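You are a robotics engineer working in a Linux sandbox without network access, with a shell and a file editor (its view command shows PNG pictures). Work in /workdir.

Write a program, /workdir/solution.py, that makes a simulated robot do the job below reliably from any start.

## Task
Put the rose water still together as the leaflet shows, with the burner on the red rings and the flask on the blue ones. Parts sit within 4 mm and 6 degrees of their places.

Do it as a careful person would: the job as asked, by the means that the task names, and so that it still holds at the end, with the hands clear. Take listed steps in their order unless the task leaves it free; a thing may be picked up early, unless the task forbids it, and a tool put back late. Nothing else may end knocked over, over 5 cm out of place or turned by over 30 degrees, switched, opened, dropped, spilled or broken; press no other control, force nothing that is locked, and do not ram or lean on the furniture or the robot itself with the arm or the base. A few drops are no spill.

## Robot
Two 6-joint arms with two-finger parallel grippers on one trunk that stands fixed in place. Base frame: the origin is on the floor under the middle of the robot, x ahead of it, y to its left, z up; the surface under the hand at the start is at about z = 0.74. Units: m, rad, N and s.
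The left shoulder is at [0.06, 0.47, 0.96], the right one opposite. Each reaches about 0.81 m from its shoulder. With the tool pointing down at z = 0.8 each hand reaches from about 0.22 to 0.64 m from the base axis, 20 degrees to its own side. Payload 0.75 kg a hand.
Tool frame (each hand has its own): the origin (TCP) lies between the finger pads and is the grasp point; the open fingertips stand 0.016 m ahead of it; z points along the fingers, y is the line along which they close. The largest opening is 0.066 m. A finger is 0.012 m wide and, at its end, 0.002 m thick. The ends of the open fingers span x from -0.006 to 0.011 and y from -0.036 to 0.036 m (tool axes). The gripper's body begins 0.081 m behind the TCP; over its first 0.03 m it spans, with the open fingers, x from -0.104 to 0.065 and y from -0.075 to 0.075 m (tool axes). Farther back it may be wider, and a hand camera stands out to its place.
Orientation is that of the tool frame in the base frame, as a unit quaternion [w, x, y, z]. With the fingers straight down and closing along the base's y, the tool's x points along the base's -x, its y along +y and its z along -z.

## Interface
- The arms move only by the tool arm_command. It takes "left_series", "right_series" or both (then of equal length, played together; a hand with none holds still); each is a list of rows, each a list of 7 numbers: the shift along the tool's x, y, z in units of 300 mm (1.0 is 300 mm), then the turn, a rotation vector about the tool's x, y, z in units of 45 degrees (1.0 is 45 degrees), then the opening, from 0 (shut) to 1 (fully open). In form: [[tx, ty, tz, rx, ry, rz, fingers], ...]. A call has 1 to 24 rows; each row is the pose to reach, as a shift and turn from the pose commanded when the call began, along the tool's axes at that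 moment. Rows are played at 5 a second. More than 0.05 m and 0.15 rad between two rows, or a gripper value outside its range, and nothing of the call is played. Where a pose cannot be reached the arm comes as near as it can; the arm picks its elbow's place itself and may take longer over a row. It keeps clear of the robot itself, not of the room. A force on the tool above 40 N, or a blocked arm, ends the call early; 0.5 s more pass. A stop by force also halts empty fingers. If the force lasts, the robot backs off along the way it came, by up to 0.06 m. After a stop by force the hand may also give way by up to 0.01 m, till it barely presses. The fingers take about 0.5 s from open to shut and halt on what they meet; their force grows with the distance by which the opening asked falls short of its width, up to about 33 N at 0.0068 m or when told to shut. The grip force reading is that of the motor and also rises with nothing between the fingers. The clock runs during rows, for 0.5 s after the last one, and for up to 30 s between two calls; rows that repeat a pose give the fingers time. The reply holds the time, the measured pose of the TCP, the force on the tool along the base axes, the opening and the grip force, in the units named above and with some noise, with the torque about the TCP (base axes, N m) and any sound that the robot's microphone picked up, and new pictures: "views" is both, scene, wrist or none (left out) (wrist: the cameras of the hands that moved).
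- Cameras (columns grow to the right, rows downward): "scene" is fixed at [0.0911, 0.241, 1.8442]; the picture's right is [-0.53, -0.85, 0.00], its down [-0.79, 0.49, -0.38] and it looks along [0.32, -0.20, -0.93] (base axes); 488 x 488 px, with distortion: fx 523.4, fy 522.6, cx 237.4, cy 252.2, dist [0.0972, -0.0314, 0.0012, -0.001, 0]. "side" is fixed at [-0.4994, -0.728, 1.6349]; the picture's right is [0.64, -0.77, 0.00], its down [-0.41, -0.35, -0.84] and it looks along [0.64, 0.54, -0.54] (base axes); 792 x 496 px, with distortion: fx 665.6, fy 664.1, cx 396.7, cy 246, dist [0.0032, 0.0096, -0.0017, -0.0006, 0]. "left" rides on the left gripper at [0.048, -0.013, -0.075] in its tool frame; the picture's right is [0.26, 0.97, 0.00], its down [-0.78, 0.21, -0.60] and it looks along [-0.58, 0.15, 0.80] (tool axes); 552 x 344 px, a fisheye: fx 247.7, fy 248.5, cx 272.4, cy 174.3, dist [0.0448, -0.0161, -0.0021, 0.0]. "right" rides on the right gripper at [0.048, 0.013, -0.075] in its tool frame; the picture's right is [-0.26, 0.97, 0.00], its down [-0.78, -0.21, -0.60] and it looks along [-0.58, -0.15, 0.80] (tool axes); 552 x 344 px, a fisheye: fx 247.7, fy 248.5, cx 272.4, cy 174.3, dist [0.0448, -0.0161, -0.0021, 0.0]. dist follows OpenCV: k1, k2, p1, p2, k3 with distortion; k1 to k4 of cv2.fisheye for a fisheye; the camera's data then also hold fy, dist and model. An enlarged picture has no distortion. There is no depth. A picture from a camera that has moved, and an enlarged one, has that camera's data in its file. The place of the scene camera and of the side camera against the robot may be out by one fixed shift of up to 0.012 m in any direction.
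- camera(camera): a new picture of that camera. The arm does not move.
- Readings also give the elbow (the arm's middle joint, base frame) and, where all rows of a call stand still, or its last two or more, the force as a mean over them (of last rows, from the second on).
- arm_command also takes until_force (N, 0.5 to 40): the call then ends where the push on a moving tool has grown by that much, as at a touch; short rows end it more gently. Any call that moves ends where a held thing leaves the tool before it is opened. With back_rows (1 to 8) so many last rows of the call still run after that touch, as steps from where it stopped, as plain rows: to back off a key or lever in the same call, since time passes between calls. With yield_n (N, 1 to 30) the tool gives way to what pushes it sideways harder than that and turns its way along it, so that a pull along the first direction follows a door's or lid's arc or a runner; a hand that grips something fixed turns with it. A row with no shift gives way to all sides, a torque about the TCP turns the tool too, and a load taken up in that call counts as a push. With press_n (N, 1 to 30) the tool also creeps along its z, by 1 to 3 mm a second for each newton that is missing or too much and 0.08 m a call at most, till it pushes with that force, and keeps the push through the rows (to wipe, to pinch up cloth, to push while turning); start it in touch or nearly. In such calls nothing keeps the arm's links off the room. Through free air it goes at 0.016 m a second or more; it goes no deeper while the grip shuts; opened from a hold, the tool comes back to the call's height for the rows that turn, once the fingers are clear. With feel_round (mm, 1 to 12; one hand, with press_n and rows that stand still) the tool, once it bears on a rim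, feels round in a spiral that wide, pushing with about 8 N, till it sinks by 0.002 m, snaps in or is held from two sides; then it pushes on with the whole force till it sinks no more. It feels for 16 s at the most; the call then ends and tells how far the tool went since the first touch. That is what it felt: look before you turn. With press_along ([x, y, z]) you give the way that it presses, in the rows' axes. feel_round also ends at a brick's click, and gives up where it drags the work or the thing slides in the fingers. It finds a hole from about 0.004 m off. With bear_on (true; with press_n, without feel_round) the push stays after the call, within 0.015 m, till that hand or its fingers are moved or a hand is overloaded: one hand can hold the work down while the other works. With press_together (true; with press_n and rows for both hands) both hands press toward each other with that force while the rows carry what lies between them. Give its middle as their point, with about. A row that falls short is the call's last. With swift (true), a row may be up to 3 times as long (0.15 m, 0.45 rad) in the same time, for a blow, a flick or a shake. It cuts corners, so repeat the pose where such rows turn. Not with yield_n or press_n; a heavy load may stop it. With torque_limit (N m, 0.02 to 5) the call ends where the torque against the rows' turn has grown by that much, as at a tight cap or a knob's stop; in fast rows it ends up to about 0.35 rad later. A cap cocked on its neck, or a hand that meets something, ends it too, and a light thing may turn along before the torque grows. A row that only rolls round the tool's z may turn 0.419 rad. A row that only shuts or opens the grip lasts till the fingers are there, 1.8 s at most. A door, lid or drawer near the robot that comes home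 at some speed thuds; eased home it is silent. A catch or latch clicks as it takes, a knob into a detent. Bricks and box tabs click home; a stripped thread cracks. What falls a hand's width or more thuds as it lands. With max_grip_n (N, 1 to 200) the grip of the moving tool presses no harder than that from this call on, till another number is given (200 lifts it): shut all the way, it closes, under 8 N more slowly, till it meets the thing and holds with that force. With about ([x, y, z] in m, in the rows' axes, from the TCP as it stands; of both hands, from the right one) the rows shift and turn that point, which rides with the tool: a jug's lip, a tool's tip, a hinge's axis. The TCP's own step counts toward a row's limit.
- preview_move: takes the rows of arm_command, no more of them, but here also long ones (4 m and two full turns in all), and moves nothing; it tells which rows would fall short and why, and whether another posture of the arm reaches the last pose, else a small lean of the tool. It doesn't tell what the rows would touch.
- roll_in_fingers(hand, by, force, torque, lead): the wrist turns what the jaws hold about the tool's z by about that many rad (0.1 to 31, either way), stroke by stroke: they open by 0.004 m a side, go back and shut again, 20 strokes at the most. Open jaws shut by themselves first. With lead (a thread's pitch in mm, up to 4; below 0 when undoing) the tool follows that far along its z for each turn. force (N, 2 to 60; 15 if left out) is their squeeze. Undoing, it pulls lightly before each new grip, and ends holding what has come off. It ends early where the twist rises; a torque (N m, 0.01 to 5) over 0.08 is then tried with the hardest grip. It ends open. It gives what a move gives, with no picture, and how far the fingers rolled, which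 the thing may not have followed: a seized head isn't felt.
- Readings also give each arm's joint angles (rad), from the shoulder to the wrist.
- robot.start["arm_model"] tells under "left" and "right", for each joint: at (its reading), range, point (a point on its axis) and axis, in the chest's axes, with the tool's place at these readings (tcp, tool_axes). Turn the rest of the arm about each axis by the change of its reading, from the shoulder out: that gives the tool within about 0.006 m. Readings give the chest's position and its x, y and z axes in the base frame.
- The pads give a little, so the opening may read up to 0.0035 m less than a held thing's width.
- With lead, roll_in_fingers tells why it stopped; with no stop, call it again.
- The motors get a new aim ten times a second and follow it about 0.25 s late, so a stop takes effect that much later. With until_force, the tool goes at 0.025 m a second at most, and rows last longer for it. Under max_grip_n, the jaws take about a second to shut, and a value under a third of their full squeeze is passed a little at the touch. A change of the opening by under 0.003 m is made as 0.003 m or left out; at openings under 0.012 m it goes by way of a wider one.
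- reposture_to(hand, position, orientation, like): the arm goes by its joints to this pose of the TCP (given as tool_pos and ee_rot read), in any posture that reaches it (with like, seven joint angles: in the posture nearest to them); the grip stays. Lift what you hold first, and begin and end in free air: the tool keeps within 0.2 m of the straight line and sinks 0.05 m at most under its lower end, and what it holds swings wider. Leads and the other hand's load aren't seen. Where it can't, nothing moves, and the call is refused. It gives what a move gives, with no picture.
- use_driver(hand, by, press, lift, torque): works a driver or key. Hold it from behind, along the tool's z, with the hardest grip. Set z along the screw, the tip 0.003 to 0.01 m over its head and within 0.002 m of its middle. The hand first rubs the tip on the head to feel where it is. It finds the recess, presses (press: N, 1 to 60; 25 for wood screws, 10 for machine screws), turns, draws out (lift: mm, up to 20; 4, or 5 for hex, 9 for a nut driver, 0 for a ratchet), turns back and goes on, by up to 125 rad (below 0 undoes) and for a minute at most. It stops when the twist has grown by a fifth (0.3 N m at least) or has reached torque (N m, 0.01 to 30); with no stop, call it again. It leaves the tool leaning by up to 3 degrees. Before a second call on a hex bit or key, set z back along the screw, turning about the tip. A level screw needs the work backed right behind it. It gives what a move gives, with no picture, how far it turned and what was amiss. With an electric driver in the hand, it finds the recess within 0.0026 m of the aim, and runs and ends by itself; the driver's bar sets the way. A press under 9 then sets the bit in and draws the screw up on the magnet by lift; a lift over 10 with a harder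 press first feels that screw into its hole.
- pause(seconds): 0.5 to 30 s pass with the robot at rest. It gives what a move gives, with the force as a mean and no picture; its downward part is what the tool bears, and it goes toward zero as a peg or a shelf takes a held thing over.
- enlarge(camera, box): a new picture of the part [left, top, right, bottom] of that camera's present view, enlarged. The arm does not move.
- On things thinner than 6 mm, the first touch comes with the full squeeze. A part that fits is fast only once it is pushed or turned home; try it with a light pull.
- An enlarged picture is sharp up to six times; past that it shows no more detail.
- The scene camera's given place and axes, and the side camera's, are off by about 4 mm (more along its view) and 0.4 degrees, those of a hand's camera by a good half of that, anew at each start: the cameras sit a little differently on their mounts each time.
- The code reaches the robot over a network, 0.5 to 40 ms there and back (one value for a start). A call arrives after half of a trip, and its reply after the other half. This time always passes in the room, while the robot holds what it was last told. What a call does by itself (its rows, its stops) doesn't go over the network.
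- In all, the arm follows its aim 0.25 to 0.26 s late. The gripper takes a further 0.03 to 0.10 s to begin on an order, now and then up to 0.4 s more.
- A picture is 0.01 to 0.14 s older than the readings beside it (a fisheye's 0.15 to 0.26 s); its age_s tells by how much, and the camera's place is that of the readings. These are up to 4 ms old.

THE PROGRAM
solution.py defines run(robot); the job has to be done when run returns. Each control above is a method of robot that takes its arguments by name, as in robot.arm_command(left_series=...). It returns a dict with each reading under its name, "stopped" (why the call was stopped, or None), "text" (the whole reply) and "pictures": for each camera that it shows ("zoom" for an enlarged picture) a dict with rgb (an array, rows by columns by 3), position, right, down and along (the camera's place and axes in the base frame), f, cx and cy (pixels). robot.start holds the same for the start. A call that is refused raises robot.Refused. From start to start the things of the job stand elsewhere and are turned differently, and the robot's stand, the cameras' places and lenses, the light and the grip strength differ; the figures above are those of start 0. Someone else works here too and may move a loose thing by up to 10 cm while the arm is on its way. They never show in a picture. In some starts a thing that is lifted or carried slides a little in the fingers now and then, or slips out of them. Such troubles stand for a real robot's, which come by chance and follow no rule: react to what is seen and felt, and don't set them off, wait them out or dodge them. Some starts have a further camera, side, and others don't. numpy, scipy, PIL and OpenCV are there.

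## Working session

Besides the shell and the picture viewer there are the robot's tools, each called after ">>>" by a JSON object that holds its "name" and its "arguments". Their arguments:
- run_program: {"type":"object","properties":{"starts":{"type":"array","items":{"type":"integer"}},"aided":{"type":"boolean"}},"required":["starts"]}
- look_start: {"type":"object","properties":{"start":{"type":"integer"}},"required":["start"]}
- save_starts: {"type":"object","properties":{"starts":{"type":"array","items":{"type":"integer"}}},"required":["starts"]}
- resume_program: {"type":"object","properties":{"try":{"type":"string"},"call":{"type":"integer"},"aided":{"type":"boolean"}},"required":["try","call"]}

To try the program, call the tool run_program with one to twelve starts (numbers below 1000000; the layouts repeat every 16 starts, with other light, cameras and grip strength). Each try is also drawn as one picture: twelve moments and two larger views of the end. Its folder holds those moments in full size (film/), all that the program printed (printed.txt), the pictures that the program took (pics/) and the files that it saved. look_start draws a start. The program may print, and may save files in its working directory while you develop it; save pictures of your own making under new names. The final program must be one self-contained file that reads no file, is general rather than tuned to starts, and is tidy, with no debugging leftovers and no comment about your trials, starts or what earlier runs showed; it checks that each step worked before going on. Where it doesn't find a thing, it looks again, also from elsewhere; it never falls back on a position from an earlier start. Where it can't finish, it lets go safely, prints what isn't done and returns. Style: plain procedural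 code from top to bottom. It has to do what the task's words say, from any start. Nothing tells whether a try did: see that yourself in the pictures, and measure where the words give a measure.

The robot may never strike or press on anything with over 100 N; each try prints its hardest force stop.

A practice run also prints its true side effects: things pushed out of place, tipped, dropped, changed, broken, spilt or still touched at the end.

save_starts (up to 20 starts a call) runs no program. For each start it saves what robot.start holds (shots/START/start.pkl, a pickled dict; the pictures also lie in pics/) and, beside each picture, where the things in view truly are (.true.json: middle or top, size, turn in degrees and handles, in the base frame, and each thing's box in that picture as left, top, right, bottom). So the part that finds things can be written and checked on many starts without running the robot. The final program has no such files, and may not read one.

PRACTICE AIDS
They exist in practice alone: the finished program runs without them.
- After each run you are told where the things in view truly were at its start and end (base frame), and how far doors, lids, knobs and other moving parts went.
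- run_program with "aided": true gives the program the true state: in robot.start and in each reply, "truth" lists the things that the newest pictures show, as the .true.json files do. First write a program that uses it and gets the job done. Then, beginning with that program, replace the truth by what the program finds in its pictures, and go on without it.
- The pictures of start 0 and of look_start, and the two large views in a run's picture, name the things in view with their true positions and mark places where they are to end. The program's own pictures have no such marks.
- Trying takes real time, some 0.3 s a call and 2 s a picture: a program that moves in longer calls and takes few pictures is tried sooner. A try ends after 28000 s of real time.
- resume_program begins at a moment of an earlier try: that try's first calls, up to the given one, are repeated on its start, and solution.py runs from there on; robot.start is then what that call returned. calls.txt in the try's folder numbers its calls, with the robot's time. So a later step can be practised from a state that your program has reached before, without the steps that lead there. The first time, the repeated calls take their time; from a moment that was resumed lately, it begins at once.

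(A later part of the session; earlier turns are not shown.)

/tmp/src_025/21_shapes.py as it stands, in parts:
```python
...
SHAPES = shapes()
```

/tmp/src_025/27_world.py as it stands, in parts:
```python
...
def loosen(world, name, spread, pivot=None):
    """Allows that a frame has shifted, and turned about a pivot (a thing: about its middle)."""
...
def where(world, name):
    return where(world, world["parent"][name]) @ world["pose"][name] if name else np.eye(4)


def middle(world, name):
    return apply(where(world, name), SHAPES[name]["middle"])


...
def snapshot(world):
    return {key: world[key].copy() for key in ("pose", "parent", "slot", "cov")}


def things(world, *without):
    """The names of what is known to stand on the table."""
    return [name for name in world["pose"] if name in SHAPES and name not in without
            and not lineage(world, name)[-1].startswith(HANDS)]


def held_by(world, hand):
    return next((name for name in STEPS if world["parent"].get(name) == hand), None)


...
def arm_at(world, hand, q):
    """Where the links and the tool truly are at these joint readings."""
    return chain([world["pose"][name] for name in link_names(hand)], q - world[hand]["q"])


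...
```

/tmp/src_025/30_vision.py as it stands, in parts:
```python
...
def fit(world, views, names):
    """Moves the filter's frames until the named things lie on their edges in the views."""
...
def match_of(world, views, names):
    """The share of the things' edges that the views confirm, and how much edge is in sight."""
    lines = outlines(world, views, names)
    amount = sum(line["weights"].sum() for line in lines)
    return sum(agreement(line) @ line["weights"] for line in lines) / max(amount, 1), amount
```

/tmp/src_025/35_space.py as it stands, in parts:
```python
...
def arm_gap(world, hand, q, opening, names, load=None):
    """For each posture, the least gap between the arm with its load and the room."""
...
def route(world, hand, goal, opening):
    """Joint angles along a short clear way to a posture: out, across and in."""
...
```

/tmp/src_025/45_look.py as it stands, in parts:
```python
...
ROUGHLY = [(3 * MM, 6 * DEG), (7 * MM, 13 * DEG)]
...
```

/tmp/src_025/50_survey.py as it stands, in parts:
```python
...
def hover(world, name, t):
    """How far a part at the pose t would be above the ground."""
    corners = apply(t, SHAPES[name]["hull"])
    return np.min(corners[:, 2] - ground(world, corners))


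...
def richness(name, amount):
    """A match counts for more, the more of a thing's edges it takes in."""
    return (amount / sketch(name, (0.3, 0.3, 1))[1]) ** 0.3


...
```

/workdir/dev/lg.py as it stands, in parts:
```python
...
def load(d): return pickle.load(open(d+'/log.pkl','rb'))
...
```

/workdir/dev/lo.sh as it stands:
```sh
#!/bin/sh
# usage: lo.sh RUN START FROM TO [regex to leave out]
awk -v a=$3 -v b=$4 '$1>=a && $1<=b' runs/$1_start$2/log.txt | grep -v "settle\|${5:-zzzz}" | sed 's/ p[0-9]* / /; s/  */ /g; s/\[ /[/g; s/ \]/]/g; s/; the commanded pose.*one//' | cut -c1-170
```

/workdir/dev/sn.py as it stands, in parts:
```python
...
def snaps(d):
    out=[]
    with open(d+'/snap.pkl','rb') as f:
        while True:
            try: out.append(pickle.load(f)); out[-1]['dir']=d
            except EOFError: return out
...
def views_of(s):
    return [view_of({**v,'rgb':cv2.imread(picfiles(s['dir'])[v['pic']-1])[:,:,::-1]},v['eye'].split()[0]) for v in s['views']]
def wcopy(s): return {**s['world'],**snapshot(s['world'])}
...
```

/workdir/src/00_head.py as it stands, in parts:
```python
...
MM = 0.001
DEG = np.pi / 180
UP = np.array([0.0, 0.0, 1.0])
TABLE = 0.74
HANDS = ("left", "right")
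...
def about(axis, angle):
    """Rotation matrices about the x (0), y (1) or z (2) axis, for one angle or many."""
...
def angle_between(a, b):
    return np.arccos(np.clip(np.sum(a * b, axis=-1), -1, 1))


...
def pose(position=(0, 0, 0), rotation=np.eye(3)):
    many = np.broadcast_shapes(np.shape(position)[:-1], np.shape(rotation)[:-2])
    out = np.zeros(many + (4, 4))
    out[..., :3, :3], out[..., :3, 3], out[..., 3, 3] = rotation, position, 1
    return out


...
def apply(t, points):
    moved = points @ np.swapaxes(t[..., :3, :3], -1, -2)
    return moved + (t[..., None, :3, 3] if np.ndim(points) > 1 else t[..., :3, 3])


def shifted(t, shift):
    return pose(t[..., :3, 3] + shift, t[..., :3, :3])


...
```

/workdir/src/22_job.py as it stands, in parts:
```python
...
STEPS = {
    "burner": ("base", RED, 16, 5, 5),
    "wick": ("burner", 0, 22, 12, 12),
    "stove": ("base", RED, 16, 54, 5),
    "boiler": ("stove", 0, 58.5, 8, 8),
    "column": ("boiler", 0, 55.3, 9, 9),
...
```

```bash
cd /workdir && cat src/30_vision.py src/40_motion.py src/35_space.py
```

```text
# ---------------------------------------------------------------- pictures

def project(lens, points):
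    """Pixel coordinates of points given in the camera's frame."""
    xy, depth = points[..., :2], points[..., 2:]
    if lens.get("model") == "fisheye":
        angle = np.arctan2(norm(xy)[..., None], depth)
        xy = unit(xy) * angle * np.polyval([*lens["dist"][::-1], 1], np.minimum(angle, 1.5) ** 2)
    else:
        xy = xy / np.maximum(depth, 1e-3)
        if lens.get("model"):
            k1, k2, p1, p2, k3 = lens["dist"]
            r2 = np.minimum(norm(xy)[..., None] ** 2, 1.0)
            xy = (xy * (np.polyval([k3, k2, k1, 1], r2) + 2 * (xy @ [p2, p1])[..., None])
                  + r2 * [p2, p1])
    return xy * [lens["f"], lens.get("fy", lens["f"])] + [lens["cx"] - 0.5, lens["cy"] - 0.5]


def camera_pose(picture):
    return pose(picture["position"], Rotation.from_matrix(
        np.column_stack([picture[key] for key in ("right", "down", "along")])).as_matrix())


def view_of(picture, camera):
    """A picture made ready for fitting; dark tones are stretched so that their edges count."""
    tone = cv2.GaussianBlur(np.sqrt(np.float32(picture["rgb"]) + 12), (0, 0), 0.7)
    grain = np.median(norm(tone[::4, 2::4] - tone[::4, :-2:4])) / 2
    return {**picture, "eye": camera + " eye", "tone": tone, "faint": max(0.1, 3 * float(grain))}


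def edge_maps(view, level):
    """How clearly an edge runs at each of eight slopes, in a picture halved level times."""
    maps = view.setdefault("maps", [])
    if not maps:
        gx, gy = (cv2.Sobel(view["tone"], -1, dx, 1 - dx, scale=1 / 8) for dx in (1, 0))
        xx, xy, yy = (cv2.GaussianBlur(cv2.transform(m, np.ones((1, 3))), (0, 0), 0.7)
                      for m in (gx * gx, gx * gy, gy * gy))
        size = np.hypot(xx - yy, 2 * xy) + 1e-9
        clear = size / (xx + yy + (2 * view["faint"]) ** 2)
        angles = np.arange(8) * np.pi / 4
        agree = cv2.transform(cv2.merge([(xx - yy) / size, 2 * xy / size]),
                              np.c_[np.cos(angles), np.sin(angles)])
        maps.append(clear[..., None] * (np.square(np.square(np.maximum(agree, 0))) - 3 / 16))
    while len(maps) <= level:
        maps.append(cv2.pyrDown(cv2.dilate(maps[-1], np.ones((3, 3)))))
    return maps[level]


def outline(world, view, name, margin=-3):
    """The edges of a thing in a view: room points, pixels, normals, weights and pixel rates."""
    eye, t = where(world, view["eye"]), where(world, name)
    points, tangents, weights = edges(SHAPES[name], apply(inverse(t), eye[:3, 3]))
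    points, tangents = apply(t, points), tangents @ t[:3, :3].T
    local = apply(inverse(eye), points)
    pixels = project(view, local)
    size = np.array(view["rgb"].shape[1::-1])
    keep = np.all((pixels > -margin) & (pixels < size - 1 + margin), axis=1)
    keep &= (local[:, 2] > 0.5 * norm(local)) & (local[:, 2] > 0.02)
    lifted = points + unit(eye[:3, 3] - points) * 1.5 * MM
    for other in world["pose"]:
        if other in SHAPES and other != name and keep.any():
            back = inverse(where(world, other))
            keep[keep] = ~hides(SHAPES[other], apply(back, lifted[keep]), apply(back, eye[:3, 3]))
    points, tangents, local, pixels = points[keep], tangents[keep], local[keep], pixels[keep]
    rates = np.stack([project(view, local + 1e-6 * row) - pixels for row in eye[:3, :3]], 2) / 1e-6
    along = (rates @ tangents[..., None])[..., 0]
    shown = np.minimum(1, norm(along) * norm(local) / view["f"])
    return {"view": view, "name": name, "points": points, "pixels": pixels, "rates": rates,
            "normals": unit(along)[:, ::-1] * [1, -1], "weights": weights[keep] * shown}


def pixel_rates(world, line):
    """How the pixels of an outline move with each of the filter's numbers."""
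    out = np.zeros((len(line["points"]), 2, len(world["cov"])))
    for sign, start in ((1, line["name"]), (-1, line["view"]["eye"])):
        for name in lineage(world, start):
            axes = where(world, world["parent"][name])[:3, :3]
            lever = line["points"] - where(world, name)[:3, 3]
            both = [line["rates"] @ axes, np.cross(lever[:, None], line["rates"]) @ axes]
            out[:, :, world["slot"][name]] += sign * np.concatenate(both, axis=2)
    return out


def crossings(line, reach):
    """The picture's edges along each normal of an outline: their offsets and strengths."""
    steps = np.arange(-reach - 2, reach + 3)
    normals = line["normals"][:, None]
    colours = 0
    for aside in (-2, -1, 0, 1, 2):
        at = line["pixels"][:, None] + steps[:, None] * normals + aside * normals[..., ::-1] * [1, -1]
        colours += cv2.remap(line["view"]["tone"], np.float32(at), None, cv2.INTER_LINEAR,
                             borderMode=cv2.BORDER_REPLICATE) / 5
    slope = norm(colours[:, 2:] - colours[:, :-2]) / 2 + 1e-6
    before, here, after = slope[:, :-2], slope[:, 1:-1], slope[:, 2:]
    peak = (here > before) & (here >= after)
    offsets = steps[2:-2] + peak * (after - before) / np.maximum(4 * here - 2 * (before + after), 1e-6)
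    strength = here ** 2 / (here ** 2 + line["view"]["faint"] ** 2)
    return offsets, peak * strength * np.sqrt(here / cv2.dilate(here, np.ones((1, 7))))


def agreement(line):
    """For each point of an outline, how well an edge of the picture lies on it (0 to 1)."""
    if not len(line["points"]):
        return np.zeros(0)
    offsets, strength = crossings(line, 3)
    slack = np.hypot(0.95, 0.17 * MM * norm(line["rates"][:, :1]))
    return np.max(strength * np.exp(-0.5 * (offsets / slack) ** 2), axis=1)


def covariance_root(world):
    free = np.diag(world["cov"]) > 0
    values, vectors = np.linalg.eigh(world["cov"][free][:, free])
    keep = values > 1e-13
    return np.eye(len(free))[:, free] @ (vectors[:, keep] * np.sqrt(values[keep]))


def correct(world, before, step):
    for name, t in before.items():
        world["pose"][name] = nudged(t, step[world["slot"][name]])


def outlines(world, views, names, margin=-3):
    lines = [outline(world, view, name, margin) for view in views for name in names]
    return [line for line in lines if line["weights"].sum() > 3]


def evenly(weights, count):
    """The indices of so many points, spread by their weights."""
    return np.searchsorted(np.cumsum(weights), (np.arange(count) + 0.5) / count * weights.sum())


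def search(world, views, names, root):
    """Tries many corrections that the covariance allows, coarse to fine; gives the best."""
    lines = outlines(world, views, names)
    if not lines:
        return np.zeros(root.shape[1])
    chance = np.random.default_rng(0)
    shares = np.array([np.sqrt(line["weights"].sum()) for line in lines])
    probes = []
    for line, share in zip(lines, shares / shares.sum()):
        i = evenly(line["weights"], int(300 * share) + 1)
        slopes = np.round(heading(line["normals"][i]) * 8 / np.pi).astype(int) % 8
        probes.append((line["view"], line["pixels"][i], slopes, pixel_rates(world, line)[i] @ root))
    rates = np.concatenate([probe[3] for probe in probes])
    gains, ways = np.linalg.eigh(np.tensordot(rates, rates, ((0, 1), (0, 1))) / len(rates))
    ways, gains = ways[:, gains > 0.1], np.sqrt(gains[gains > 0.1])
    best = np.zeros((1, len(gains)))
    if not len(gains) or gains.max() < 1.2:
        return ways @ best[0]
    top = int(np.clip(np.log2(gains.max() / 3), 0, 4))
    for stage, level in enumerate([top, top] + list(np.repeat(np.arange(top, -1, -1), 2))):
        spread = 1 / np.hypot(1.5, gains / (0.8 * 2 ** level)) if stage else 1.2
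        tries = np.repeat(best, (1200 if stage else 5000) // len(best), axis=0)
        tries = np.vstack([best, tries + spread * chance.standard_normal(tries.shape)])
        score = -0.003 * np.sum(tries ** 2, axis=1)
        for view, pixels, slopes, rate in probes:
            maps = edge_maps(view, level)
            at = (np.float32(rate @ ways) @ np.float32(tries.T) + np.float32(pixels[..., None]))
            at = (at / 2 ** int(level) + 0.5).astype(np.int32)
            rows, columns = at[:, 1].clip(0, maps.shape[0] - 1), at[:, 0].clip(0, maps.shape[1] - 1)
            score += maps[rows, columns, slopes[:, None]].sum(axis=0) / len(rates)
        order = np.argsort(-score)[:300]
        spots = tries[order] * gains / 2 ** level
        crowded = np.tril(norm(spots[:, None] - spots) < 1.5, -1).any(axis=1)
        best = tries[order[~crowded][:16]]
    return ways @ best[0]


def flaws(line):
    """The ways in which a whole outline may be off, as no shape or lens is exact: shift and size."""
    spokes = line["pixels"] - line["pixels"].mean(axis=0)
    growth = np.sum(spokes * line["normals"], axis=1) / norm(spokes).mean()
    error = (1.2 if line["name"] in SOCKETS else 0.2) * MM * norm(line["rates"][:, 0]).mean()
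    return np.c_[line["normals"], growth] * np.hypot(0.35, error)


def fit(world, views, names):
    """Moves the filter's frames until the named things lie on their edges in the views."""
    before, root = dict(world["pose"]), covariance_root(world)
    state = search(world, views, names, root)
    count, doubt = len(state), np.eye(len(state))
    for widths in ((2.5, 2.5, 2, 1.5), (1.5, 1.2, 1, 1), (0.8, 0.8, 0.8)):
        correct(world, before, root @ state[:count])
        lines = outlines(world, views, names)
        if not lines:
            break
        rates = np.vstack([np.sum(pixel_rates(world, line) * line["normals"][..., None], axis=1)
                           for line in lines])
        rates = np.hstack([rates @ root, block_diag(*map(flaws, lines))])
        state = np.r_[state[:count], np.zeros(3 * len(lines))]
        offsets, strength = (np.vstack(m) for m in zip(*[crossings(line, 6) for line in lines]))
        offsets = offsets + (rates @ state)[:, None]
        trust = np.concatenate([line["weights"] * min(0.5, 40 / line["weights"].sum())
                                / (0.4 ** 2 + (0.12 * MM * norm(line["rates"][:, 0])) ** 2)
                                for line in lines])
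        for width in widths:
            match = strength * np.exp(-0.5 * ((offsets - (rates @ state)[:, None]) / width) ** 2)
            total = match.sum(axis=1) + 1e-12
            weighted = rates.T * (trust * total / (total + 0.15))
            doubt = np.linalg.inv(np.eye(len(state)) + weighted @ rates)
            state = doubt @ (weighted @ (np.sum(match * offsets, axis=1) / total))
    correct(world, before, root @ state[:count])
    world["cov"] = root @ doubt[:count, :count] @ root.T


def match_of(world, views, names):
    """The share of the things' edges that the views confirm, and how much edge is in sight."""
    lines = outlines(world, views, names)
    amount = sum(line["weights"].sum() for line in lines)
    return sum(agreement(line) @ line["weights"] for line in lines) / max(amount, 1), amount


# ---------------------------------------------------------------- moving the arms

def play(robot, world, hand, aims):
    """Sends the arm through these commanded joint angles, one row for each."""
    arm = world[hand]
    tools = [tool_at(hand, arm["aim"])]
    for goal in tool_at(hand, aims):
        first, step = tools[-1], difference(goal, tools[-1])
        count = int(max(norm(step[:3]) / 0.048, norm(step[3:]) / 0.14)) + 1
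        tools += [nudged(first, step * (k + 1) / count) for k in range(count)]
    while len(tools) > 1:
        steps = np.array([difference(inverse(tools[0]) @ t, np.eye(4)) for t in tools[1:25]])
        steps = steps[np.maximum.accumulate(norm(steps[:, 3:])) < 2.5]
        rows = np.c_[steps[:, :3] / 0.3, steps[:, 3:] / (45 * DEG),
                     np.full(len(steps), arm["opening"] / WIDEST)]
        reply = robot.arm_command(**{f"{hand}_series": rows.tolist()})
        take_reading(world, hand, reply)
        world["thud"] |= "thud" in reply["text"]
        if reply["stopped"] or "out of reach" in reply["text"]:
            arm["aim"] = arm["q"] + lead(world, hand, arm["q"], 0)
            raise Trouble(reply["stopped"] or f"the {hand} hand fell short")
        tools = tools[len(steps):]
    arm["aim"] = aims[-1]


def lead(world, hand, q, sense):
    """How far commands must run ahead of joints that turn in this sense, for weight and friction."""
    links = arm_at(world, hand, q)
    out = norm((links[3][..., :2, 3] + links[6][..., :2, 3]) / 2 - SHOULDER[hand][:2])[..., None]
    sag = np.array([0, 0, 6.5, 0, 1.5, 0]) + out * [0, 49.5, 0, 0, 0, 0]
    friction = np.array([2.8, 5, 7.5, 2.7, 4, 3.5]) + out * [0, 31, 0, 0, 0, 0]
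    return (sense * friction - sag) / 1000


def follow(robot, world, hand, way, pace):
    """Leads the joints along a way, easing in and out; pace is the longest row (m)."""
    tools = tool_at(hand, way)
    steps = np.array([difference(b, a) for a, b in zip(tools, tools[1:])])
    marks = np.r_[0, np.cumsum(np.maximum(norm(steps[:, :3]), 0.3 * norm(steps[:, 3:])) + 1e-9)]
    count = np.arange(int(marks[-1] / pace) + 4)
    speeds = np.minimum(1, np.minimum(0.35 * (count + 1), 0.15 * 2.0 ** count[::-1]))
    times = np.cumsum(np.r_[speeds, np.zeros(4 if marks[-1] > 0.06 else 1)]) / speeds.sum() * marks[-1]
    q, lately = (np.column_stack([np.interp(t, marks, column) for column in way.T])
                 for t in (times, times - 0.012))
    play(robot, world, hand, q + lead(world, hand, q, np.clip((q - lately) / 0.002, -1, 1)))


def glide(robot, world, hand, goal, pace=0.012):
    way = straight(world, hand, world[hand]["q"], goal)
    if leeway(way[1:]).min() < -0.1:
        raise Trouble(f"the {hand} hand cannot reach")
    follow(robot, world, hand, way, pace)


def travel(robot, world, hand, goal, opening=None):
    """Goes round whatever is in the way to a pose, and sets the fingers before it arrives."""
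    arm, q = world[hand], reach(world, hand, goal)
    opening = arm["opening"] if opening is None else opening
    if leeway(q) < -0.1:
        raise Trouble(f"the {hand} hand cannot reach")
    if np.abs(q - arm["q"]).max() > 0.03:
        follow(robot, world, hand, route(world, hand, q, max(opening, arm["width"])), 0.035)
    if opening != arm["opening"]:
        set_fingers(robot, world, hand, opening)


def settle(robot, world, hand, goal, point, tolerance):
    """Glides to a pose, and again until a point of the tool's frame is where that pose puts it."""
    for _ in range(5):
        glide(robot, world, hand, goal)
        if norm((apply(where(world, hand), point) - apply(goal, point)) / tolerance) < 1:
            return


def set_fingers(robot, world, hand, opening):
    world[hand]["opening"] = min(opening, WIDEST)
    play(robot, world, hand, np.tile(world[hand]["aim"], (2, 1)))


def pointing(position, azimuth, tilt):
    """A tool pose whose fingers lean from straight down toward an azimuth."""
    return pose(position, about(2, azimuth) @ about(1, np.pi - tilt))


def backed(tool, way):
    return tool @ pose(-way * UP)


def withdraw(robot, world, hand):
    """Raises an arm from its work, straight up if it is too hemmed in to plan a way."""
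    q = world[hand]["q"]
    raised = np.clip(q - [0, 0.25, 0, 0, 0, 0], JOINT_LOW, JOINT_HIGH)
    way = np.array([q, raised])
    with contextlib.suppress(Trouble):
        way = route(world, hand, raised, world[hand]["width"])
    follow(robot, world, hand, way, 0.02)


def park(robot, world, hand):
    """Takes a hand out of the scene camera's view, and gives it an exactly known command."""
    side = np.sign(SHOULDER[hand][1])
    goal = pointing((0.04, 0.2 * side, 0.98), -95 * DEG * side, 0)
    if things(world):
        travel(robot, world, hand, arm_at(world, hand, joints_for(hand, goal))[6], WIDEST)
    world[hand]["aim"] = joints_for(hand, goal)
    take_reading(world, hand, robot.reposture_to(
        hand=hand, position=goal[:3, 3].tolist(),
        orientation=np.roll(Rotation.from_matrix(goal[:3, :3]).as_quat(), 1).tolist(),
        like=np.insert(world[hand]["aim"] * SENSE[hand], 2, 0).tolist()))


# ---------------------------------------------------------------- free space

SIDEWAYS, ELBOW_SIDEWAYS = 0.615, 0.52
STAND_FRONT, STAND_TOP = 0.19, 0.85


def hand_parts(world, hand):
    """The shapes of a hand, its forearm and its load."""
    return [name for name in world["pose"] if name in SHAPES and f"{hand} link 2" in lineage(world, name)]


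def clearance(world, points, radii, names, most=0.025):
    """The least gap, up to most, between each set of balls and the named things."""
    radii = np.broadcast_to(radii, points.shape[:-1])
    gaps = np.full(radii.shape, most)
    for name in names:
        corners = apply(where(world, name), SHAPES[name]["hull"])
        outside = np.maximum(corners.min(axis=0) - points, points - corners.max(axis=0))
        near = np.maximum(np.maximum(outside[..., 0], outside[..., 1]), outside[..., 2]) - radii < gaps
        if near.any():
            local = apply(inverse(where(world, name)), points[near])
            gaps[near] = np.minimum(gaps[near], distance(SHAPES[name], local) - radii[near])
    return gaps.min(axis=-1)


def room_gap(points, radii):
    """The least gap between each set of balls and the table, the robot's stand or the sides."""
    x, y, z = np.moveaxis(points, -1, 0)
    gaps = [z - TABLE, np.maximum(x - STAND_FRONT, z - STAND_TOP), SIDEWAYS - y]
    return np.min(np.min(gaps, axis=0) - radii, axis=-1)


def arm_gap(world, hand, q, opening, names, load=None):
    """For each posture, the least gap between the arm with its load and the room."""
    links, balls = arm_at(world, hand, q), hand_balls(opening)
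    if load:
        skin = apply(world["pose"][load], SHAPES[load]["skin"])
        balls = np.vstack([balls, np.c_[skin, np.zeros(len(skin))]])
    forearm = apply(links[2], np.outer([0.15, 0.2, 0.25], UP))
    points = np.concatenate([apply(links[6], balls[:, :3]), forearm], axis=-2)
    radii = np.r_[balls[:, 3], [0.045] * 3]
    return np.min([clearance(world, points, radii, names), room_gap(points, radii),
                   ELBOW_SIDEWAYS + 0.012 - links[2][..., 1, 3]], axis=0)


def straight(world, hand, start, goal):
    """Joint angles along the tool's straight way from the posture start to the pose goal."""
    first = arm_at(world, hand, start)[6]
    step = difference(goal, first)
    parts = np.linspace(0, 1, int(norm(step[:3]) / 0.012) + 2)[1:]
    return np.vstack([start, reach(world, hand, np.array([nudged(first, p * step) for p in parts]))])


def route(world, hand, goal, opening):
    """Joint angles along a short clear way to a posture: out, across and in."""
    load = held_by(world, hand)
    names = things(world) + hand_parts(world, other(hand))
    legs = []
    for q in (world[hand]["q"], goal):
        tool = arm_at(world, hand, q)[6]
        inward = unit((SHOULDER[hand] - tool[:3, 3]) * [1, 1, 0])
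        legs.append([])
        for rise in (0, 0.03, 0.06, 0.1, 0.14, 0.19, 0.25, 0.31):
            for back in (0, 0.04, 0.12):
                way = straight(world, hand, q, shifted(tool, rise * UP + back * inward))
                if leeway(way).min() >= min(0, leeway(q)) - 0.02:
                    gaps = arm_gap(world, hand, way, opening, names, load)
                    legs[-1].append((way, gaps))
    for margin in (0.018, 0.008):
        outs, ins = ([way for way, gaps in found if gaps[-1] > margin
                      and gaps.min() > min(margin / 2, gaps[0] - 2 * MM)] for found in legs)
        ends = [[arm_at(world, hand, way[[0, -1]])[6][:, :3, 3] for way in ways] for ways in (outs, ins)]
        lengths = {(i, j): norm(a[1] - a[0]) + norm(b[1] - a[1]) + norm(b[1] - b[0])
                   + 5 * bool(load) * max(0, world["edge"] + 0.04 - min(a[1, 0], b[1, 0]))
                   for i, a in enumerate(ends[0]) for j, b in enumerate(ends[1])}
        for i, j in sorted(lengths, key=lengths.get):
            a, b = outs[i][-1], ins[j][-1]
            across = np.linspace(a, b, int(norm((b - a) * [6, 6, 4, 2, 2, 1]) / 0.2) + 2)
            if all(arm_gap(world, hand, across[k::4], opening, names, load).min(initial=1) > margin
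                   for k in (2, 0, 1, 3)):
                return np.vstack([outs[i], across, ins[j][::-1]])
    raise Trouble(f"the {hand} hand finds no clear way")
```

```bash
cd /workdir && awk '$1>=140 && $1<=158' runs/026_start13/log.txt | cut -c1-150; sed -n '140,158p' runs/026_start13/calls.txt | cut -c1-150; dev/lo.sh 026 13 480 640 "glide\|around\|park\|see " | head -40
```

```text
141 p70    glide [-0.4  1.3 -2.3] F [10.7, -12.7, -5.7]
143 p72   see burner l0.66/102 r0.69/76 d [-0.  -0.2 -0.1] [ 0.1 -0.1  0. ] hands 0.1 0.4 off [ 0.2 -0.9  0.6] 0.4 err [-11.4  -6.1   0.6] tilt 0/0
143 p72 DONE burner err [-11.4  -6.1   0.5] tilt 0/0 lost  real 401 cpu 57
143 p72  PLAN wick  left w14 lean 22  at [648. 292. 768.] tilt 4
143 p72  approach left wick
146 p73   around left [-0.2 -0.8 -1.2 -1.5 -0.5 -5.5]
147 p74   see wick l0.82/62 d [ 1.3  0.2 -2. ] [ 1.9 -0.8  0. ] hands 0.1 0.0  err [-10.3  -7.7   0.7] tilt 0/0
147 p74 GRASP wick left tilt 22 w 0.014 q [-0.3  0.9  1.1  0.1  0.7 -0.3]
148 p74    glide [-0.6  0.5  0.1] F [-15.9, 4.7, 3.2]
148 p74   settle 1 [-9.3  0.2 18.5] -> [-0.6  0.5  0.1]
149 p75   see wick l0.84/63 d [0.  0.1 0.2] [-0.   0.2 -0. ] hands 0.1 0.0  err [-10.1  -7.6   0.6] tilt 0/0
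150 p75    glide [ 2.4 -0.3  1. ] F [-17.2, 6.0, 2.8]
151 p75    glide [-0.4  0.6 -1.4] F [20.2, -5.9, -4.6]
151 p75   settle 2 [-8.5  0.9 18.2] -> [-0.5  0.7 -1.4]
153 p75 TROUBLE in grasp the fingers did not shut on the wick
153 p75  free_hand left
154 p75  open_hand left
157 p75    glide [-0.7  0.4 -2.3] F [18.3, -5.0, -5.8]
157 p75  withdraw left
158 p75  free_hand right
140 198.2 s arm_command
141 200.5 s arm_command
142 200.6 s enlarge
143 200.6 s enlarge
144 206.3 s arm_command
145 207.5 s arm_command
146 207.5 s camera
147 207.9 s enlarge
148 210.3 s arm_command
149 210.3 s enlarge
150 212.2 s arm_command
151 213.7 s arm_command
152 214.7 s arm_command
153 215.8 s arm_command
154 217.4 s pause
155 218.5 s arm_command
156 219.7 s arm_command
157 222.0 s arm_command
158 225.7 s arm_command
482 width 17.6 of 18 21.8
482 lift right flask
484 insert right flask
497 open_hand right
502 DONE flask err [-10.9 -5. -0.7] tilt 0/0 lost real 1063 cpu 137
502 PLAN funnel right w38 lean 29 at [391. -231. 769.] tilt 10
502 approach right funnel
507 GRASP funnel right tilt 38 w 0.038 q [0.9 0.7 1.5 -0.5 1.4 2.4]
512 width 36.8 of 38 22.0
512 lift right funnel
514 insert right funnel
528 open_hand right
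533 DONE funnel err [-11.9 -5.9 -0.8] tilt 0/0 lost real 1126 cpu 142
533 PLAN tripod right w12 lean 29 at [439. -409. 798.] tilt 1
533 approach right tripod
538 GRASP tripod right tilt 30 w 0.012 q [-0.1 0.3 2. 0.7 1. -2.2]
543 width 12.1 of 12 22.0
543 lift right tripod
545 insert right tripod
546 TEXT ['heard: thud']
546 DROPPED tripod 10 [439. -376. 1073.]
547 TEXT ['heard: thud, thud, thud']
548 TROUBLE in follow dropped tripod
548 free_hand left
549 free_hand right
550 SURVEY lost {'tripod'}
570 detect scene top eye tripod 0.36 [418.3 97.3 808.5] tilt 6
576 NOTSEEN tripod l0.16/450 r0.12/262 d [0. 0. 0.] [0. 0. 0.] hands 0.0 0.0 off [0. 0. 2.] 0.0 err [972.9 792.4 758.] tilt 0/180
578 NOTSEEN tripod r0.12/262 l0.16/450 d [0. 0. 0.] [0. 0. 0.] hands 0.0 0.0 off [0. 0. 2.] 0.0 err [972.9 792.4 758.] tilt 0/180
580 NOTSEEN tripod l0.15/450 r0.11/262 d [0. 0. 0.] [0. 0. 0.] hands 0.0 0.0 off [0. 0. 2.] 0.0 err [972.9 792.4 758.] tilt 0/180
588 detect right top eye tripod 0.25 [557.5 -313.8 807.7] tilt 25
598 detect left top eye tripod 0.29 [373.7 166.2 802.4] tilt 98
600 SURVEYED lost {'tripod'} seated ['burner', 'wick', 'stove', 'boiler', 'column', 'basket', 'dome', 'flask', 'funnel'] cpu 185
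600 TROUBLE in lose the tripod is not seen where it should be
600 free_hand left
601 free_hand right
602 SURVEY lost {'tripod'}
621 detect scene top eye tripod 0.38 [418.9 97.6 807.2] tilt 5
627 NOTSEEN tripod l0.14/451 r0.13/266 d [0. 0. 0.] [0. 0. 0.] hands 0.0 0.0 off [0. 0. 2.] 0.0 err [973. 791.5 758.] tilt 0/180
629 NOTSEEN tripod r0.13/266 l0.14/451 d [0. 0. 0.] [0. 0. 0.] hands 0.0 0.0 off [0. 0. 2.] 0.0 err [973. 791.5 758.] tilt 0/180
```

```bash
cd /workdir && dev/lo.sh 026 9 175 330 "glide\|around\|park\|see \|free_hand" | head -40; echo; dev/lo.sh 026 2 499 800 "glide\|around\|park\|see \|free_hand" | head -70
```

```text
175 DROPPED boiler 10 [485. 153. 891.]
177 TROUBLE in follow dropped boiler
179 SURVEY lost {'boiler'}
199 NOTSEEN dome s0.24/133 d [0. 0. 0.] [0. 0. 0.] hands 0.0 0.0 err [-6.9 -1.5 1.1] tilt 0/0
199 detect scene top eye boiler 0.56 [512.4 222.9 791.] tilt 122
199 detect scene top eye dome 0.28 [247.6 -430.8 773.2] tilt 65
205 NOTSEEN boiler l0.13/195 r0.30/182 d [0. 0. 0.] [0. 0. 0.] hands 0.0 0.0 off [0. 0. 2.] 0.0 err [-59.9 -118.6 49.2] tilt 0/59
207 NOTSEEN boiler r0.31/182 l0.13/195 d [0. 0. 0.] [0. 0. 0.] hands 0.0 0.0 off [0. 0. 2.] 0.0 err [-59.9 -118.6 49.2] tilt 0/59
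209 NOTSEEN boiler l0.14/195 r0.30/182 d [0. 0. 0.] [0. 0. 0.] hands 0.0 0.0 off [0. 0. 2.] 0.0 err [-59.9 -118.6 49.2] tilt 0/59
220 detect right top eye boiler 0.34 [540.8 -171.4 791.8] tilt 125
220 detect right top eye dome 0.39 [262.9 -564.5 772.6] tilt 74
233 detect left top eye boiler 0.38 [506.5 214.1 791.5] tilt 123
233 detect left top eye dome 0.57 [525.5 241.8 786.5] tilt 52
235 SURVEYED lost set() seated ['burner', 'wick', 'stove'] cpu 92
235 TROUBLE in plan_move there is no way to take the boiler
237 SURVEY lost {'boiler'}
256 detect scene top eye boiler 0.49 [512. 223. 791.1] tilt 122
262 NOTSEEN boiler l0.13/193 r0.17/181 d [0. 0. 0.] [0. 0. 0.] hands 0.0 0.0 off [0. 0. 2.] 0.0 err [-60.6 -118.8 50.3] tilt 0/59
264 NOTSEEN boiler r0.18/181 l0.14/193 d [0. 0. 0.] [0. 0. 0.] hands 0.0 0.0 off [0. 0. 2.] 0.0 err [-60.6 -118.8 50.3] tilt 0/59
266 NOTSEEN boiler l0.13/193 r0.17/181 d [0. 0. 0.] [0. 0. 0.] hands 0.0 0.0 off [0. 0. 2.] 0.0 err [-60.6 -118.8 50.3] tilt 0/59
277 detect right top eye boiler 0.28 [540.7 -162.7 790.9] tilt 123
290 detect left top eye boiler 0.30 [512.3 222.4 790.6] tilt 126
292 SURVEYED lost set() seated ['burner', 'wick', 'stove'] cpu 112
292 PLAN boiler left w56 lean 42 at [514. 222. 792.] tilt 125
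292 approach left boiler
296 NOTSEEN boiler l0.20/125 d [0. 0. 0.] [0. 0. 0.] hands 0.0 0.0 err [5.9 3. -3.6] tilt 125/59
296 TROUBLE in lose the boiler is not seen where it should be
297 withdraw left
299 SURVEY lost {'boiler'}
319 detect scene top eye boiler 0.47 [512.1 223.6 791.] tilt 122
325 NOTSEEN boiler l0.12/192 r0.20/181 d [0. 0. 0.] [0. 0. 0.] hands 0.0 0.0 off [0. 0. 2.] 0.0 err [-61. -118.4 50.9] tilt 0/59
327 NOTSEEN boiler r0.19/181 l0.12/192 d [0. 0. 0.] [0. 0. 0.] hands 0.0 0.0 off [0. 0. 2.] 0.0 err [-61. -118.4 50.9] tilt 0/59
329 NOTSEEN boiler l0.13/192 r0.20/181 d [0. 0. 0.] [0. 0. 0.] hands 0.0 0.0 off [0. 0. 2.] 0.0 err [-61. -118.4 50.9] tilt 0/59

499 DONE bucket err [0. 1.3 0.] tilt 0/0 lost real 1138 cpu 142
499 PLAN coil right w8 lean 0 rest at [516. -247. 782.] tilt 90
499 approach right coil
503 PLAN coil right w8 lean 0 rest at [516. -247. 783.] tilt 90
503 approach right coil
505 PLAN coil right w8 lean 4 rest at [516. -247. 782.] tilt 90
505 approach right coil
508 GRASP coil right tilt 90 w 0.0075 q [0.4 0.6 1.6 0.1 0.9 0.1]
513 width 7.1 of 8 33.2
513 lift right coil
515 set_down right coil
522 open_hand right
523 TEXT ["right hand out of reach, approached as far as the arm can: row 1 (row 1: the arm can't take that pose from this posture; short by 0.0 m and 0.052 rad)"]
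523 TROUBLE in play the right hand fell short
525 withdraw right
526 SURVEY lost set()
546 SURVEYED lost set() seated ['burner', 'wick', 'stove', 'boiler', 'column', 'basket', 'dome', 'flask', 'funnel', 'tripod', 'bucket'] cpu 187
546 PLAN coil right w16 lean 49 at [471. -183. 791.] tilt 92
546 approach right coil
551 GRASP coil right tilt 52 w 0.016 q [0.9 0.6 1.9 -1.5 0.6 -0.2]
556 width 16.4 of 16 33.4
556 lift right coil
558 insert right coil
575 open_hand right
580 DONE coil err [-0.4 1.5 -0.1] tilt 0/0 lost real 1419 cpu 200
580 PLAN pipe right w10 lean 29 at [550. -217. 800.] tilt 1
580 approach right pipe
585 GRASP pipe right tilt 29 w 0.01 q [0.3 0.7 1.3 0.6 1.1 -1.6]
590 width 8.6 of 10 33.4
590 lift right pipe
592 insert right pipe
593 TEXT ['heard: thud']
593 DROPPED pipe 7 [485. -188. 896.]
595 TROUBLE in follow dropped pipe
597 SURVEY lost {'pipe'}
613 detect scene top eye pipe 0.65 [521.1 -206.4 762.] tilt 96
617 SURVEYED lost set() seated ['burner', 'wick', 'stove', 'boiler', 'column', 'basket', 'dome', 'flask', 'funnel', 'tripod', 'bucket', 'coil'] cpu 212
617 PLAN pipe right w10 lean 3 offer at [519. -207. 759.] tilt 92
617 approach right pipe
621 TROUBLE in plan_move there is no way to take the pipe
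623 SURVEY lost {'pipe'}
639 detect scene top eye pipe 0.66 [520.6 -207.8 758.6] tilt 96
643 SURVEYED lost set() seated ['burner', 'wick', 'stove', 'boiler', 'column', 'basket', 'dome', 'flask', 'funnel', 'tripod', 'bucket', 'coil'] cpu 253
643 PLAN pipe right w10 lean 2 offer at [520. -206. 759.] tilt 91
643 approach right pipe
647 TROUBLE in plan_move there is no way to take the pipe
649 SURVEY lost {'pipe'}
665 detect scene top eye pipe 0.67 [520.5 -207.9 759.1] tilt 96
669 SURVEYED lost set() seated ['burner', 'wick', 'stove', 'boiler', 'column', 'basket', 'dome', 'flask', 'funnel', 'tripod', 'bucket', 'coil'] cpu 293
669 PLAN pipe right w10 lean 16 offer at [520. -206. 759.] tilt 92
669 approach right pipe
673 PLAN pipe right w10 lean 55 at [519. -206. 760.] tilt 92
673 approach right pipe
676 PLAN pipe right w10 lean 4 offer at [520. -209. 757.] tilt 94
676 approach right pipe
679 TROUBLE in plan_move there is no way to take the pipe
681 SURVEY lost {'pipe'}
697 detect scene top eye pipe 0.67 [520.5 -208. 758.5] tilt 96
701 SURVEYED lost set() seated ['burner', 'wick', 'stove', 'boiler', 'column', 'basket', 'dome', 'flask', 'funnel', 'tripod', 'bucket', 'coil'] cpu 381
701 PLAN pipe right w10 lean 3 offer at [520. -206. 759.] tilt 93
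701 approach right pipe
705 TROUBLE in plan_move there is no way to take the pipe
707 SURVEY lost {'pipe'}
723 detect scene top eye pipe 0.67 [520.8 -207.5 760.5] tilt 96
727 SURVEYED lost set() seated ['burner', 'wick', 'stove', 'boiler', 'column', 'basket', 'dome', 'flask', 'funnel', 'tripod', 'bucket', 'coil'] cpu 421
727 PLAN pipe right w10 lean 16 offer at [519. -207. 760.] tilt 92
727 approach right pipe
731 PLAN pipe right w10 lean 12 offer at [520. -205. 758.] tilt 91
731 approach right pipe
734 GRASP pipe right tilt 90 w 0.01 q [0.3 0.8 1.4 0.3 1. -0.]
```

```bash
cd /workdir && cat > dev/t35.py <<'EOF'
from sn import *
import sys
rows=[]
for d in sorted(glob.glob('runs/%s_start*'%sys.argv[1])):
    out=[]
    for s in snaps(d):
        if s['kind']=='route':
            w=wcopy(s); h=s['h']; load=held_by(w,h)
            if not load: continue
            try: way=route(w,h,s['goal'],s['opening'])
            except Trouble: continue
            T=arm_at(w,h,way)[6]@w['pose'][load]
            low=apply(T,SHAPES[load]['hull'])[...,2].min(axis=1)
            out.append('%s %d/%d x%d'%(load[:5],(low.max()-TABLE)*1e3,(low[-1]-TABLE)*1e3,(T[:,0,3].min()-w['edge'])*1e3))
    print(d[5:],', '.join(out))
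EOF
cd /workdir && PYTHONPATH=dev python dev/t35.py 025; grep -h -B3 -A1 "left the tool\|leaves\|slipped" runs/02[2-5]_start*/log.txt | grep "TEXT\|TROUBLE" | cut -c1-200 | head -20
```

```text
432 p196 TEXT ['stopped in row 6 (right hand): the held thing left the tool; the commanded pose is now the measured one']
432 p196 TROUBLE in play stopped in row 6 (right hand): the held thing left the tool; the commanded pose is now the measured one
34 p20 TEXT ['stopped in row 5 (left hand): the held thing left the tool; the commanded pose is now the measured one']
34 p20 TROUBLE in play stopped in row 5 (left hand): the held thing left the tool; the commanded pose is now the measured one
74 p40 TEXT ['stopped in row 5 (left hand): the held thing left the tool; the commanded pose is now the measured one']
74 p40 TROUBLE in play stopped in row 5 (left hand): the held thing left the tool; the commanded pose is now the measured one
295 p140 TEXT ['stopped in row 14 (right hand): the held thing left the tool; the commanded pose is now the measured one']
295 p140 TROUBLE in play stopped in row 14 (right hand): the held thing left the tool; the commanded pose is now the measured one
71 p38 TEXT ['stopped in row 8 (left hand): the held thing left the tool; the commanded pose is now the measured one']
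71 p38 TROUBLE in play stopped in row 8 (left hand): the held thing left the tool; the commanded pose is now the measured one
169 p83 TEXT ['stopped in row 5 (left hand): the held thing left the tool; the commanded pose is now the measured one']
169 p83 TROUBLE in play stopped in row 5 (left hand): the held thing left the tool; the commanded pose is now the measured one
332 p160 TEXT ['stopped in row 7 (right hand): the held thing left the tool; the commanded pose is now the measured one']
332 p160 TROUBLE in play stopped in row 7 (right hand): the held thing left the tool; the commanded pose is now the measured oneTraceback (most recent call last):
  File "/workdir/dev/t35.py", line 1, in <module>
    from sn import *
  File "/workdir/dev/sn.py", line 1, in <module>
    from vz import *
  File "/workdir/dev/vz.py", line 4, in <module>
    from lg import *
  File "/workdir/dev/lg.py", line 1, in <module>
    import sys,pickle,cv2,numpy as np
ModuleNotFoundError: No module named 'cv2'
```

```bash
cd /workdir && echo $PYTHONPATH; python dev/t35.py 025
```

```text
025_start0 burne 37/35 x93, wick 64/64 x214, stove 145/85 x85, boile 127/97 x214, colum 183/153 x186, baske 198/198 x156, dome 241/211 x243, flask 65/35 x210, funne 80/80 x130, tripo 163/103 x219, bucke 150/120 x76, coil 214/184 x168, pipe 240/210 x219, therm 286/286 x54
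025_start10 burne 65/35 x63, wick 98/64 x63, stove 114/84 x61, boile 127/97 x63, colum 184/154 x64, baske 229/199 x63, dome 242/212 x88, flask 95/35 x81, funne 180/80 x77, tripo 163/103 x190, bucke 151/121 x143, coil 215/185 x177, pipe 240/210 x155, therm 284/284 x50
025_start12 burne 66/36 x69, wick 64/64 x48, stove 100/84 x111, boile 127/97 x192, colum 183/153 x163, baske 227/197 x162, dome 241/211 x163, flask 65/35 x98, funne 80/80 x80, tripo 133/103 x195, bucke 151/121 x164, coil 214/184 x157, pipe 210/210 x166, therm 316/286 x190
025_start14 burne 66/36 x93, wick 100/64 x233, stove 85/85 x63, boile 127/97 x276, colum 184/154 x175, baske 228/198 x237, dome 241/211 x233, flask 65/35 x144, funne 140/80 x83, tripo 163/103 x125, bucke 151/121 x100, coil 215/185 x123, pipe 210/210 x187, therm 286/286 x46
025_start3 burne 66/36 x100, wick 64/64 x45, stove 114/84 x121, boile 127/97 x172, boile 127/97 x172, colum 183/153 x172, baske 228/198 x143, dome 241/211 x173, flask 96/36 x74, funne 79/79 x43, tripo 134/104 x166, bucke 151/121 x79, coil 214/184 x89, pipe 240/210 x182, therm 287/287 x104
025_start6 burne 65/35 x93, wick 64/64 x109, stove 98/85 x112, boile 127/97 x227, colum 185/155 x166, baske 229/199 x200, dome 243/213 x200, flask 70/36 x76, funne 80/80 x76, tripo 133/103 x74, bucke 151/121 x74, coil 214/184 x76, pipe 210/210 x139, therm 286/286 x50
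025_start7 burne 99/35 x157, wick 65/65 x73, stove 88/84 x89, boile 127/97 x129, colum 184/154 x130, baske 228/198 x130, dome 242/212 x158, flask 67/35 x128, funne 110/80 x61, tripo 133/103 x221, bucke 120/120 x163, coil 185/185 x122, pipe 210/210 x178, therm 286/286 x136
025_start9 burne 35/35 x57, wick 94/64 x205, stove 114/84 x121, boile 127/97 x221, colum 184/154 x188, baske 228/198 x192, dome 241/211 x221, flask 136/36 x-5, funne 81/81 x76, tripo 133/103 x78, bucke 150/120 x79, coil 184/184 x41, pipe 211/211 x138, therm 287/287 x199
```

```bash
cd /workdir && cat > dev/t36.py <<'EOF'
from sn import *
np.set_printoptions(precision=2,suppress=True,linewidth=200)
s=[s for s in snaps('runs/026_start13') if s['kind']=='route' and s['n']==545][0]
w=wcopy(s); h=s['h']; load=held_by(w,h)
way=route(w,h,s['goal'],s['opening'])
print(w[h]['q'],s['goal'])
for q in way[::6]:
    T=arm_at(w,h,q)[6]@w['pose'][load]
    gaps={n:arm_gap(w,h,q,s['opening'],[n],load) for n in things(w)}; k=min(gaps,key=gaps.get)
    print(q,T[:3,3],'tilt %.0f'%(angle_between(T[:3,2],UP)/DEG),k,'%.0f'%(gaps[k]*1e3))
print({n:middle(w,n) for n in ('base','pipe','coil','bucket','dome')})
EOF
python dev/t36.py
```

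```text
[-0.1   0.24  2.01  0.62  1.06 -2.1 ] [ 1.02  0.85  0.73  0.14  1.04 -0.25]
[-0.1   0.24  2.01  0.62  1.06 -2.1 ] [ 0.44 -0.41  0.78] tilt 1 boiler board 25
[-0.11  0.09  1.96  0.57  1.24 -1.98] [ 0.43 -0.41  0.85] tilt 1 boiler board 25
[-0.12 -0.02  1.86  0.54  1.43 -1.88] [ 0.42 -0.41  0.91] tilt 1 boiler board 25
[-0.13 -0.09  1.71  0.54  1.63 -1.78] [ 0.41 -0.41  0.98] tilt 1 boiler board 25
[-0.12 -0.09  1.56  0.54  1.75 -1.68] [ 0.41 -0.41  1.03] tilt 2 boiler board 25
[ 0.02  0.01  1.42  0.48  1.71 -1.5 ] [ 0.44 -0.38  1.03] tilt 5 boiler board 25
[ 0.17  0.11  1.29  0.43  1.67 -1.32] [ 0.46 -0.34  1.02] tilt 7 boiler board 25
[ 0.31  0.21  1.15  0.38  1.62 -1.13] [ 0.48 -0.29  1.02] tilt 9 boiler board 25
[ 0.45  0.31  1.02  0.33  1.58 -0.95] [ 0.49 -0.22  1.02] tilt 9 boiler board 25
[ 0.59  0.42  0.89  0.28  1.54 -0.77] [ 0.49 -0.16  1.01] tilt 8 boiler board 25
[ 0.73  0.52  0.75  0.23  1.49 -0.58] [ 0.47 -0.08  1.  ] tilt 7 boiler board 25
[ 0.87  0.62  0.62  0.18  1.45 -0.4 ] [ 0.44 -0.01  0.99] tilt 4 dome 25
[ 1.02  0.72  0.49  0.13  1.41 -0.21] [0.39 0.06 0.98] tilt 0 boiler board 25
[ 1.02  0.73  0.66  0.13  1.23 -0.23] [0.4  0.07 0.93] tilt 0 boiler board 25
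[ 1.02  0.81  0.73  0.14  1.08 -0.25] [0.41 0.09 0.87] tilt 0 boiler board 25
{'base': array([0.42, 0.03, 0.75]), 'pipe': array([ 0.63, -0.25,  0.8 ]), 'coil': array([ 0.56, -0.32,  0.8 ]), 'bucket': array([ 0.55, -0.2 ,  0.79]), 'dome': array([ 0.44, -0.03,  0.94])}
```

```bash
cd /workdir && cat > dev/t37.py <<'EOF'
from sn import *
import time
np.set_printoptions(precision=2,suppress=True,linewidth=200)
def sphere(step):
    return np.array([about(2,y)@about(0,t) for t in np.arange(0,181,step)*DEG for y in np.linspace(0,2*np.pi,int(np.ceil(360*(np.sin(t)+1e-6)/step)),endpoint=False)])
def trials(s,step,spread):
    w=wcopy(s); V=views_of(s); name=s['name']
    t=where(w,name); wt=SHAPES[name]['skin'].mean(0)
    P=pose(apply(t,wt),sphere(step))@pose(-wt)
    ly=hover(w,name,t)<.01
    P=[shifted(p,-1.0*ly*hover(w,name,p)*UP) for p in P]
    out=[]
    for g in [t]+P:
        tr=snapshot(w); tr['pose'][name]=g; loosen(tr,name,spread)
        for f in [*s['beside'],*[w['parent'][v['eye']] for v in V]]:
            if f in STEPS or f in HANDS: loosen(tr,f,(1.5*MM,.007))
        fit(tr,V,[name,*s['beside']])
        m,a=match_of(tr,V[:1],[name]); T=where(tr,name)
        out.append((m,a,m*richness(name,a),angle_between(T[:3,2],UP)/DEG,angle_between(T[:3,2],t[:3,2])/DEG,hover(tr,name,T)*1e3,T))
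    return out
if __name__=='__main__':
  for a in sys.argv[1:]:
    r,st,ns=a.split(':'); S=snaps('runs/%03d_start%s'%(int(r),st))
    for n in ns.split(','):
        s=[s for s in S if s['kind']=='confirm' and s['n']<=int(n)][-1]
        for step,sp in ((30,ROUGHLY[1]),(30,ROUGHLY[0]),(45,ROUGHLY[1])):
            t0=time.time(); o=trials(s,step,sp); o.sort(key=lambda x:-x[2])
            ch=[]
            for x in o:
                if all(x[6][:3,2]@y[6][:3,2]<.94 for y in ch): ch.append(x)
            print(a,s['n'],s['name'],'true %.0f'%s['truth'][s['name']]['tilt'],step,'%.0f'%(sp[0]*1e3),'%.0fs'%(time.time()-t0),' | '.join('%.2f/%d=%.2f t%d d%d h%d'%x[:6] for x in ch[:3]))
EOF
(python dev/t37.py 26:1:614,574 26:5:609,661 > /tmp/a.txt &  python dev/t37.py 26:9:296 26:13:326,349,379 > /tmp/b.txt; wait); cat /tmp/a.txt /tmp/b.txt
```

```text
26:1:614,574 614 thermometer true 180 30 7 7s 0.77/59=0.78 t179 d176 h0 | 0.68/45=0.64 t2 d3 h-14 | 0.55/41=0.50 t131 d134 h-9
26:1:614,574 614 thermometer true 180 30 3 8s 0.71/60=0.72 t179 d176 h0 | 0.56/45=0.52 t2 d3 h-12 | 0.54/41=0.49 t132 d134 h-8
26:1:614,574 614 thermometer true 180 45 7 4s 0.77/59=0.78 t179 d176 h0 | 0.68/45=0.64 t2 d3 h-14 | 0.56/41=0.50 t133 d135 h-8
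26:1:614,574 574 thermometer true 0 30 7 6s 0.84/52=0.81 t0 d0 h0 | 0.65/57=0.65 t178 d179 h14 | 0.53/57=0.53 t36 d36 h0
26:1:614,574 574 thermometer true 0 30 3 6s 0.83/53=0.81 t0 d0 h0 | 0.61/57=0.60 t178 d179 h11 | 0.52/57=0.52 t34 d34 h0
26:1:614,574 574 thermometer true 0 45 7 3s 0.84/52=0.81 t0 d0 h0 | 0.65/57=0.65 t178 d179 h14 | 0.52/57=0.52 t33 d33 h0
26:5:609,661 609 thermometer true 50 30 7 8s 0.80/45=0.75 t49 d46 h0 | 0.65/53=0.64 t129 d132 h-1 | 0.65/41=0.59 t93 d103 h-2
26:5:609,661 609 thermometer true 50 30 3 7s 0.79/46=0.74 t49 d46 h0 | 0.64/55=0.63 t130 d133 h0 | 0.64/41=0.58 t94 d103 h-2
26:5:609,661 609 thermometer true 50 45 7 3s 0.81/45=0.75 t49 d46 h0 | 0.60/54=0.59 t131 d134 h0 | 0.64/41=0.58 t93 d103 h-2
26:5:609,661 661 thermometer true 50 30 7 7s 0.78/46=0.73 t49 d49 h0 | 0.61/54=0.60 t130 d130 h-1 | 0.62/41=0.56 t95 d103 h-2
26:5:609,661 661 thermometer true 50 30 3 7s 0.77/46=0.72 t49 d49 h0 | 0.61/54=0.61 t130 d130 h-1 | 0.62/41=0.56 t94 d103 h-2
26:5:609,661 661 thermometer true 50 45 7 3s 0.77/45=0.71 t49 d49 h0 | 0.61/54=0.60 t130 d131 h-1 | 0.61/41=0.56 t95 d103 h-2
26:9:296 296 boiler true 59 30 7 11s 0.80/108=0.57 t60 d174 h2 | 0.34/131=0.25 t97 d34 h-1 | 0.34/126=0.25 t82 d151 h0
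26:9:296 296 boiler true 59 30 3 11s 0.80/108=0.57 t60 d174 h2 | 0.37/124=0.28 t81 d152 h0 | 0.36/113=0.26 t114 d10 h-1
26:9:296 296 boiler true 59 45 7 5s 0.55/106=0.39 t53 d176 h3 | 0.33/138=0.26 t84 d40 h-1 | 0.33/134=0.25 t130 d7 h2
26:13:326,349,379 326 column true 170 30 7 11s 0.61/238=0.60 t168 d0 h0 | 0.39/215=0.37 t20 d171 h-13 | 0.36/269=0.37 t161 d21 h-6
26:13:326,349,379 326 column true 170 30 3 9s 0.66/239=0.65 t167 d0 h0 | 0.35/262=0.36 t158 d22 h0 | 0.40/147=0.34 t85 d85 h-1
26:13:326,349,379 326 column true 170 45 7 5s 0.61/238=0.60 t168 d0 h0 | 0.39/210=0.37 t5 d173 h-10 | 0.32/260=0.33 t159 d26 h-6
26:13:326,349,379 349 column true 90 30 7 9s 0.45/235=0.44 t78 d11 h0 | 0.41/265=0.42 t106 d16 h-9 | 0.44/145=0.37 t32 d91 h-7
26:13:326,349,379 349 column true 90 30 3 9s 0.39/268=0.40 t109 d20 h-7 | 0.40/238=0.40 t88 d1 h0 | 0.39/160=0.34 t29 d118 h-1
26:13:326,349,379 349 column true 90 45 7 4s 0.45/250=0.45 t110 d20 h-11 | 0.40/238=0.39 t88 d1 h0 | 0.41/142=0.35 t12 d93 h-6
26:13:326,349,379 379 column true 90 30 7 9s 0.79/157=0.69 t90 d0 h-1 | 0.47/156=0.41 t91 d177 h-7 | 0.45/160=0.40 t105 d90 h-3
26:13:326,349,379 379 column true 90 30 3 8s 0.79/158=0.69 t90 d0 h-1 | 0.49/158=0.43 t91 d178 h-1 | 0.41/161=0.36 t105 d89 h2
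26:13:326,349,379 379 column true 90 45 7 4s 0.79/157=0.69 t90 d0 h-1 | 0.35/104=0.27 t91 d85 h0 | 0.33/113=0.26 t105 d90 h-6
```

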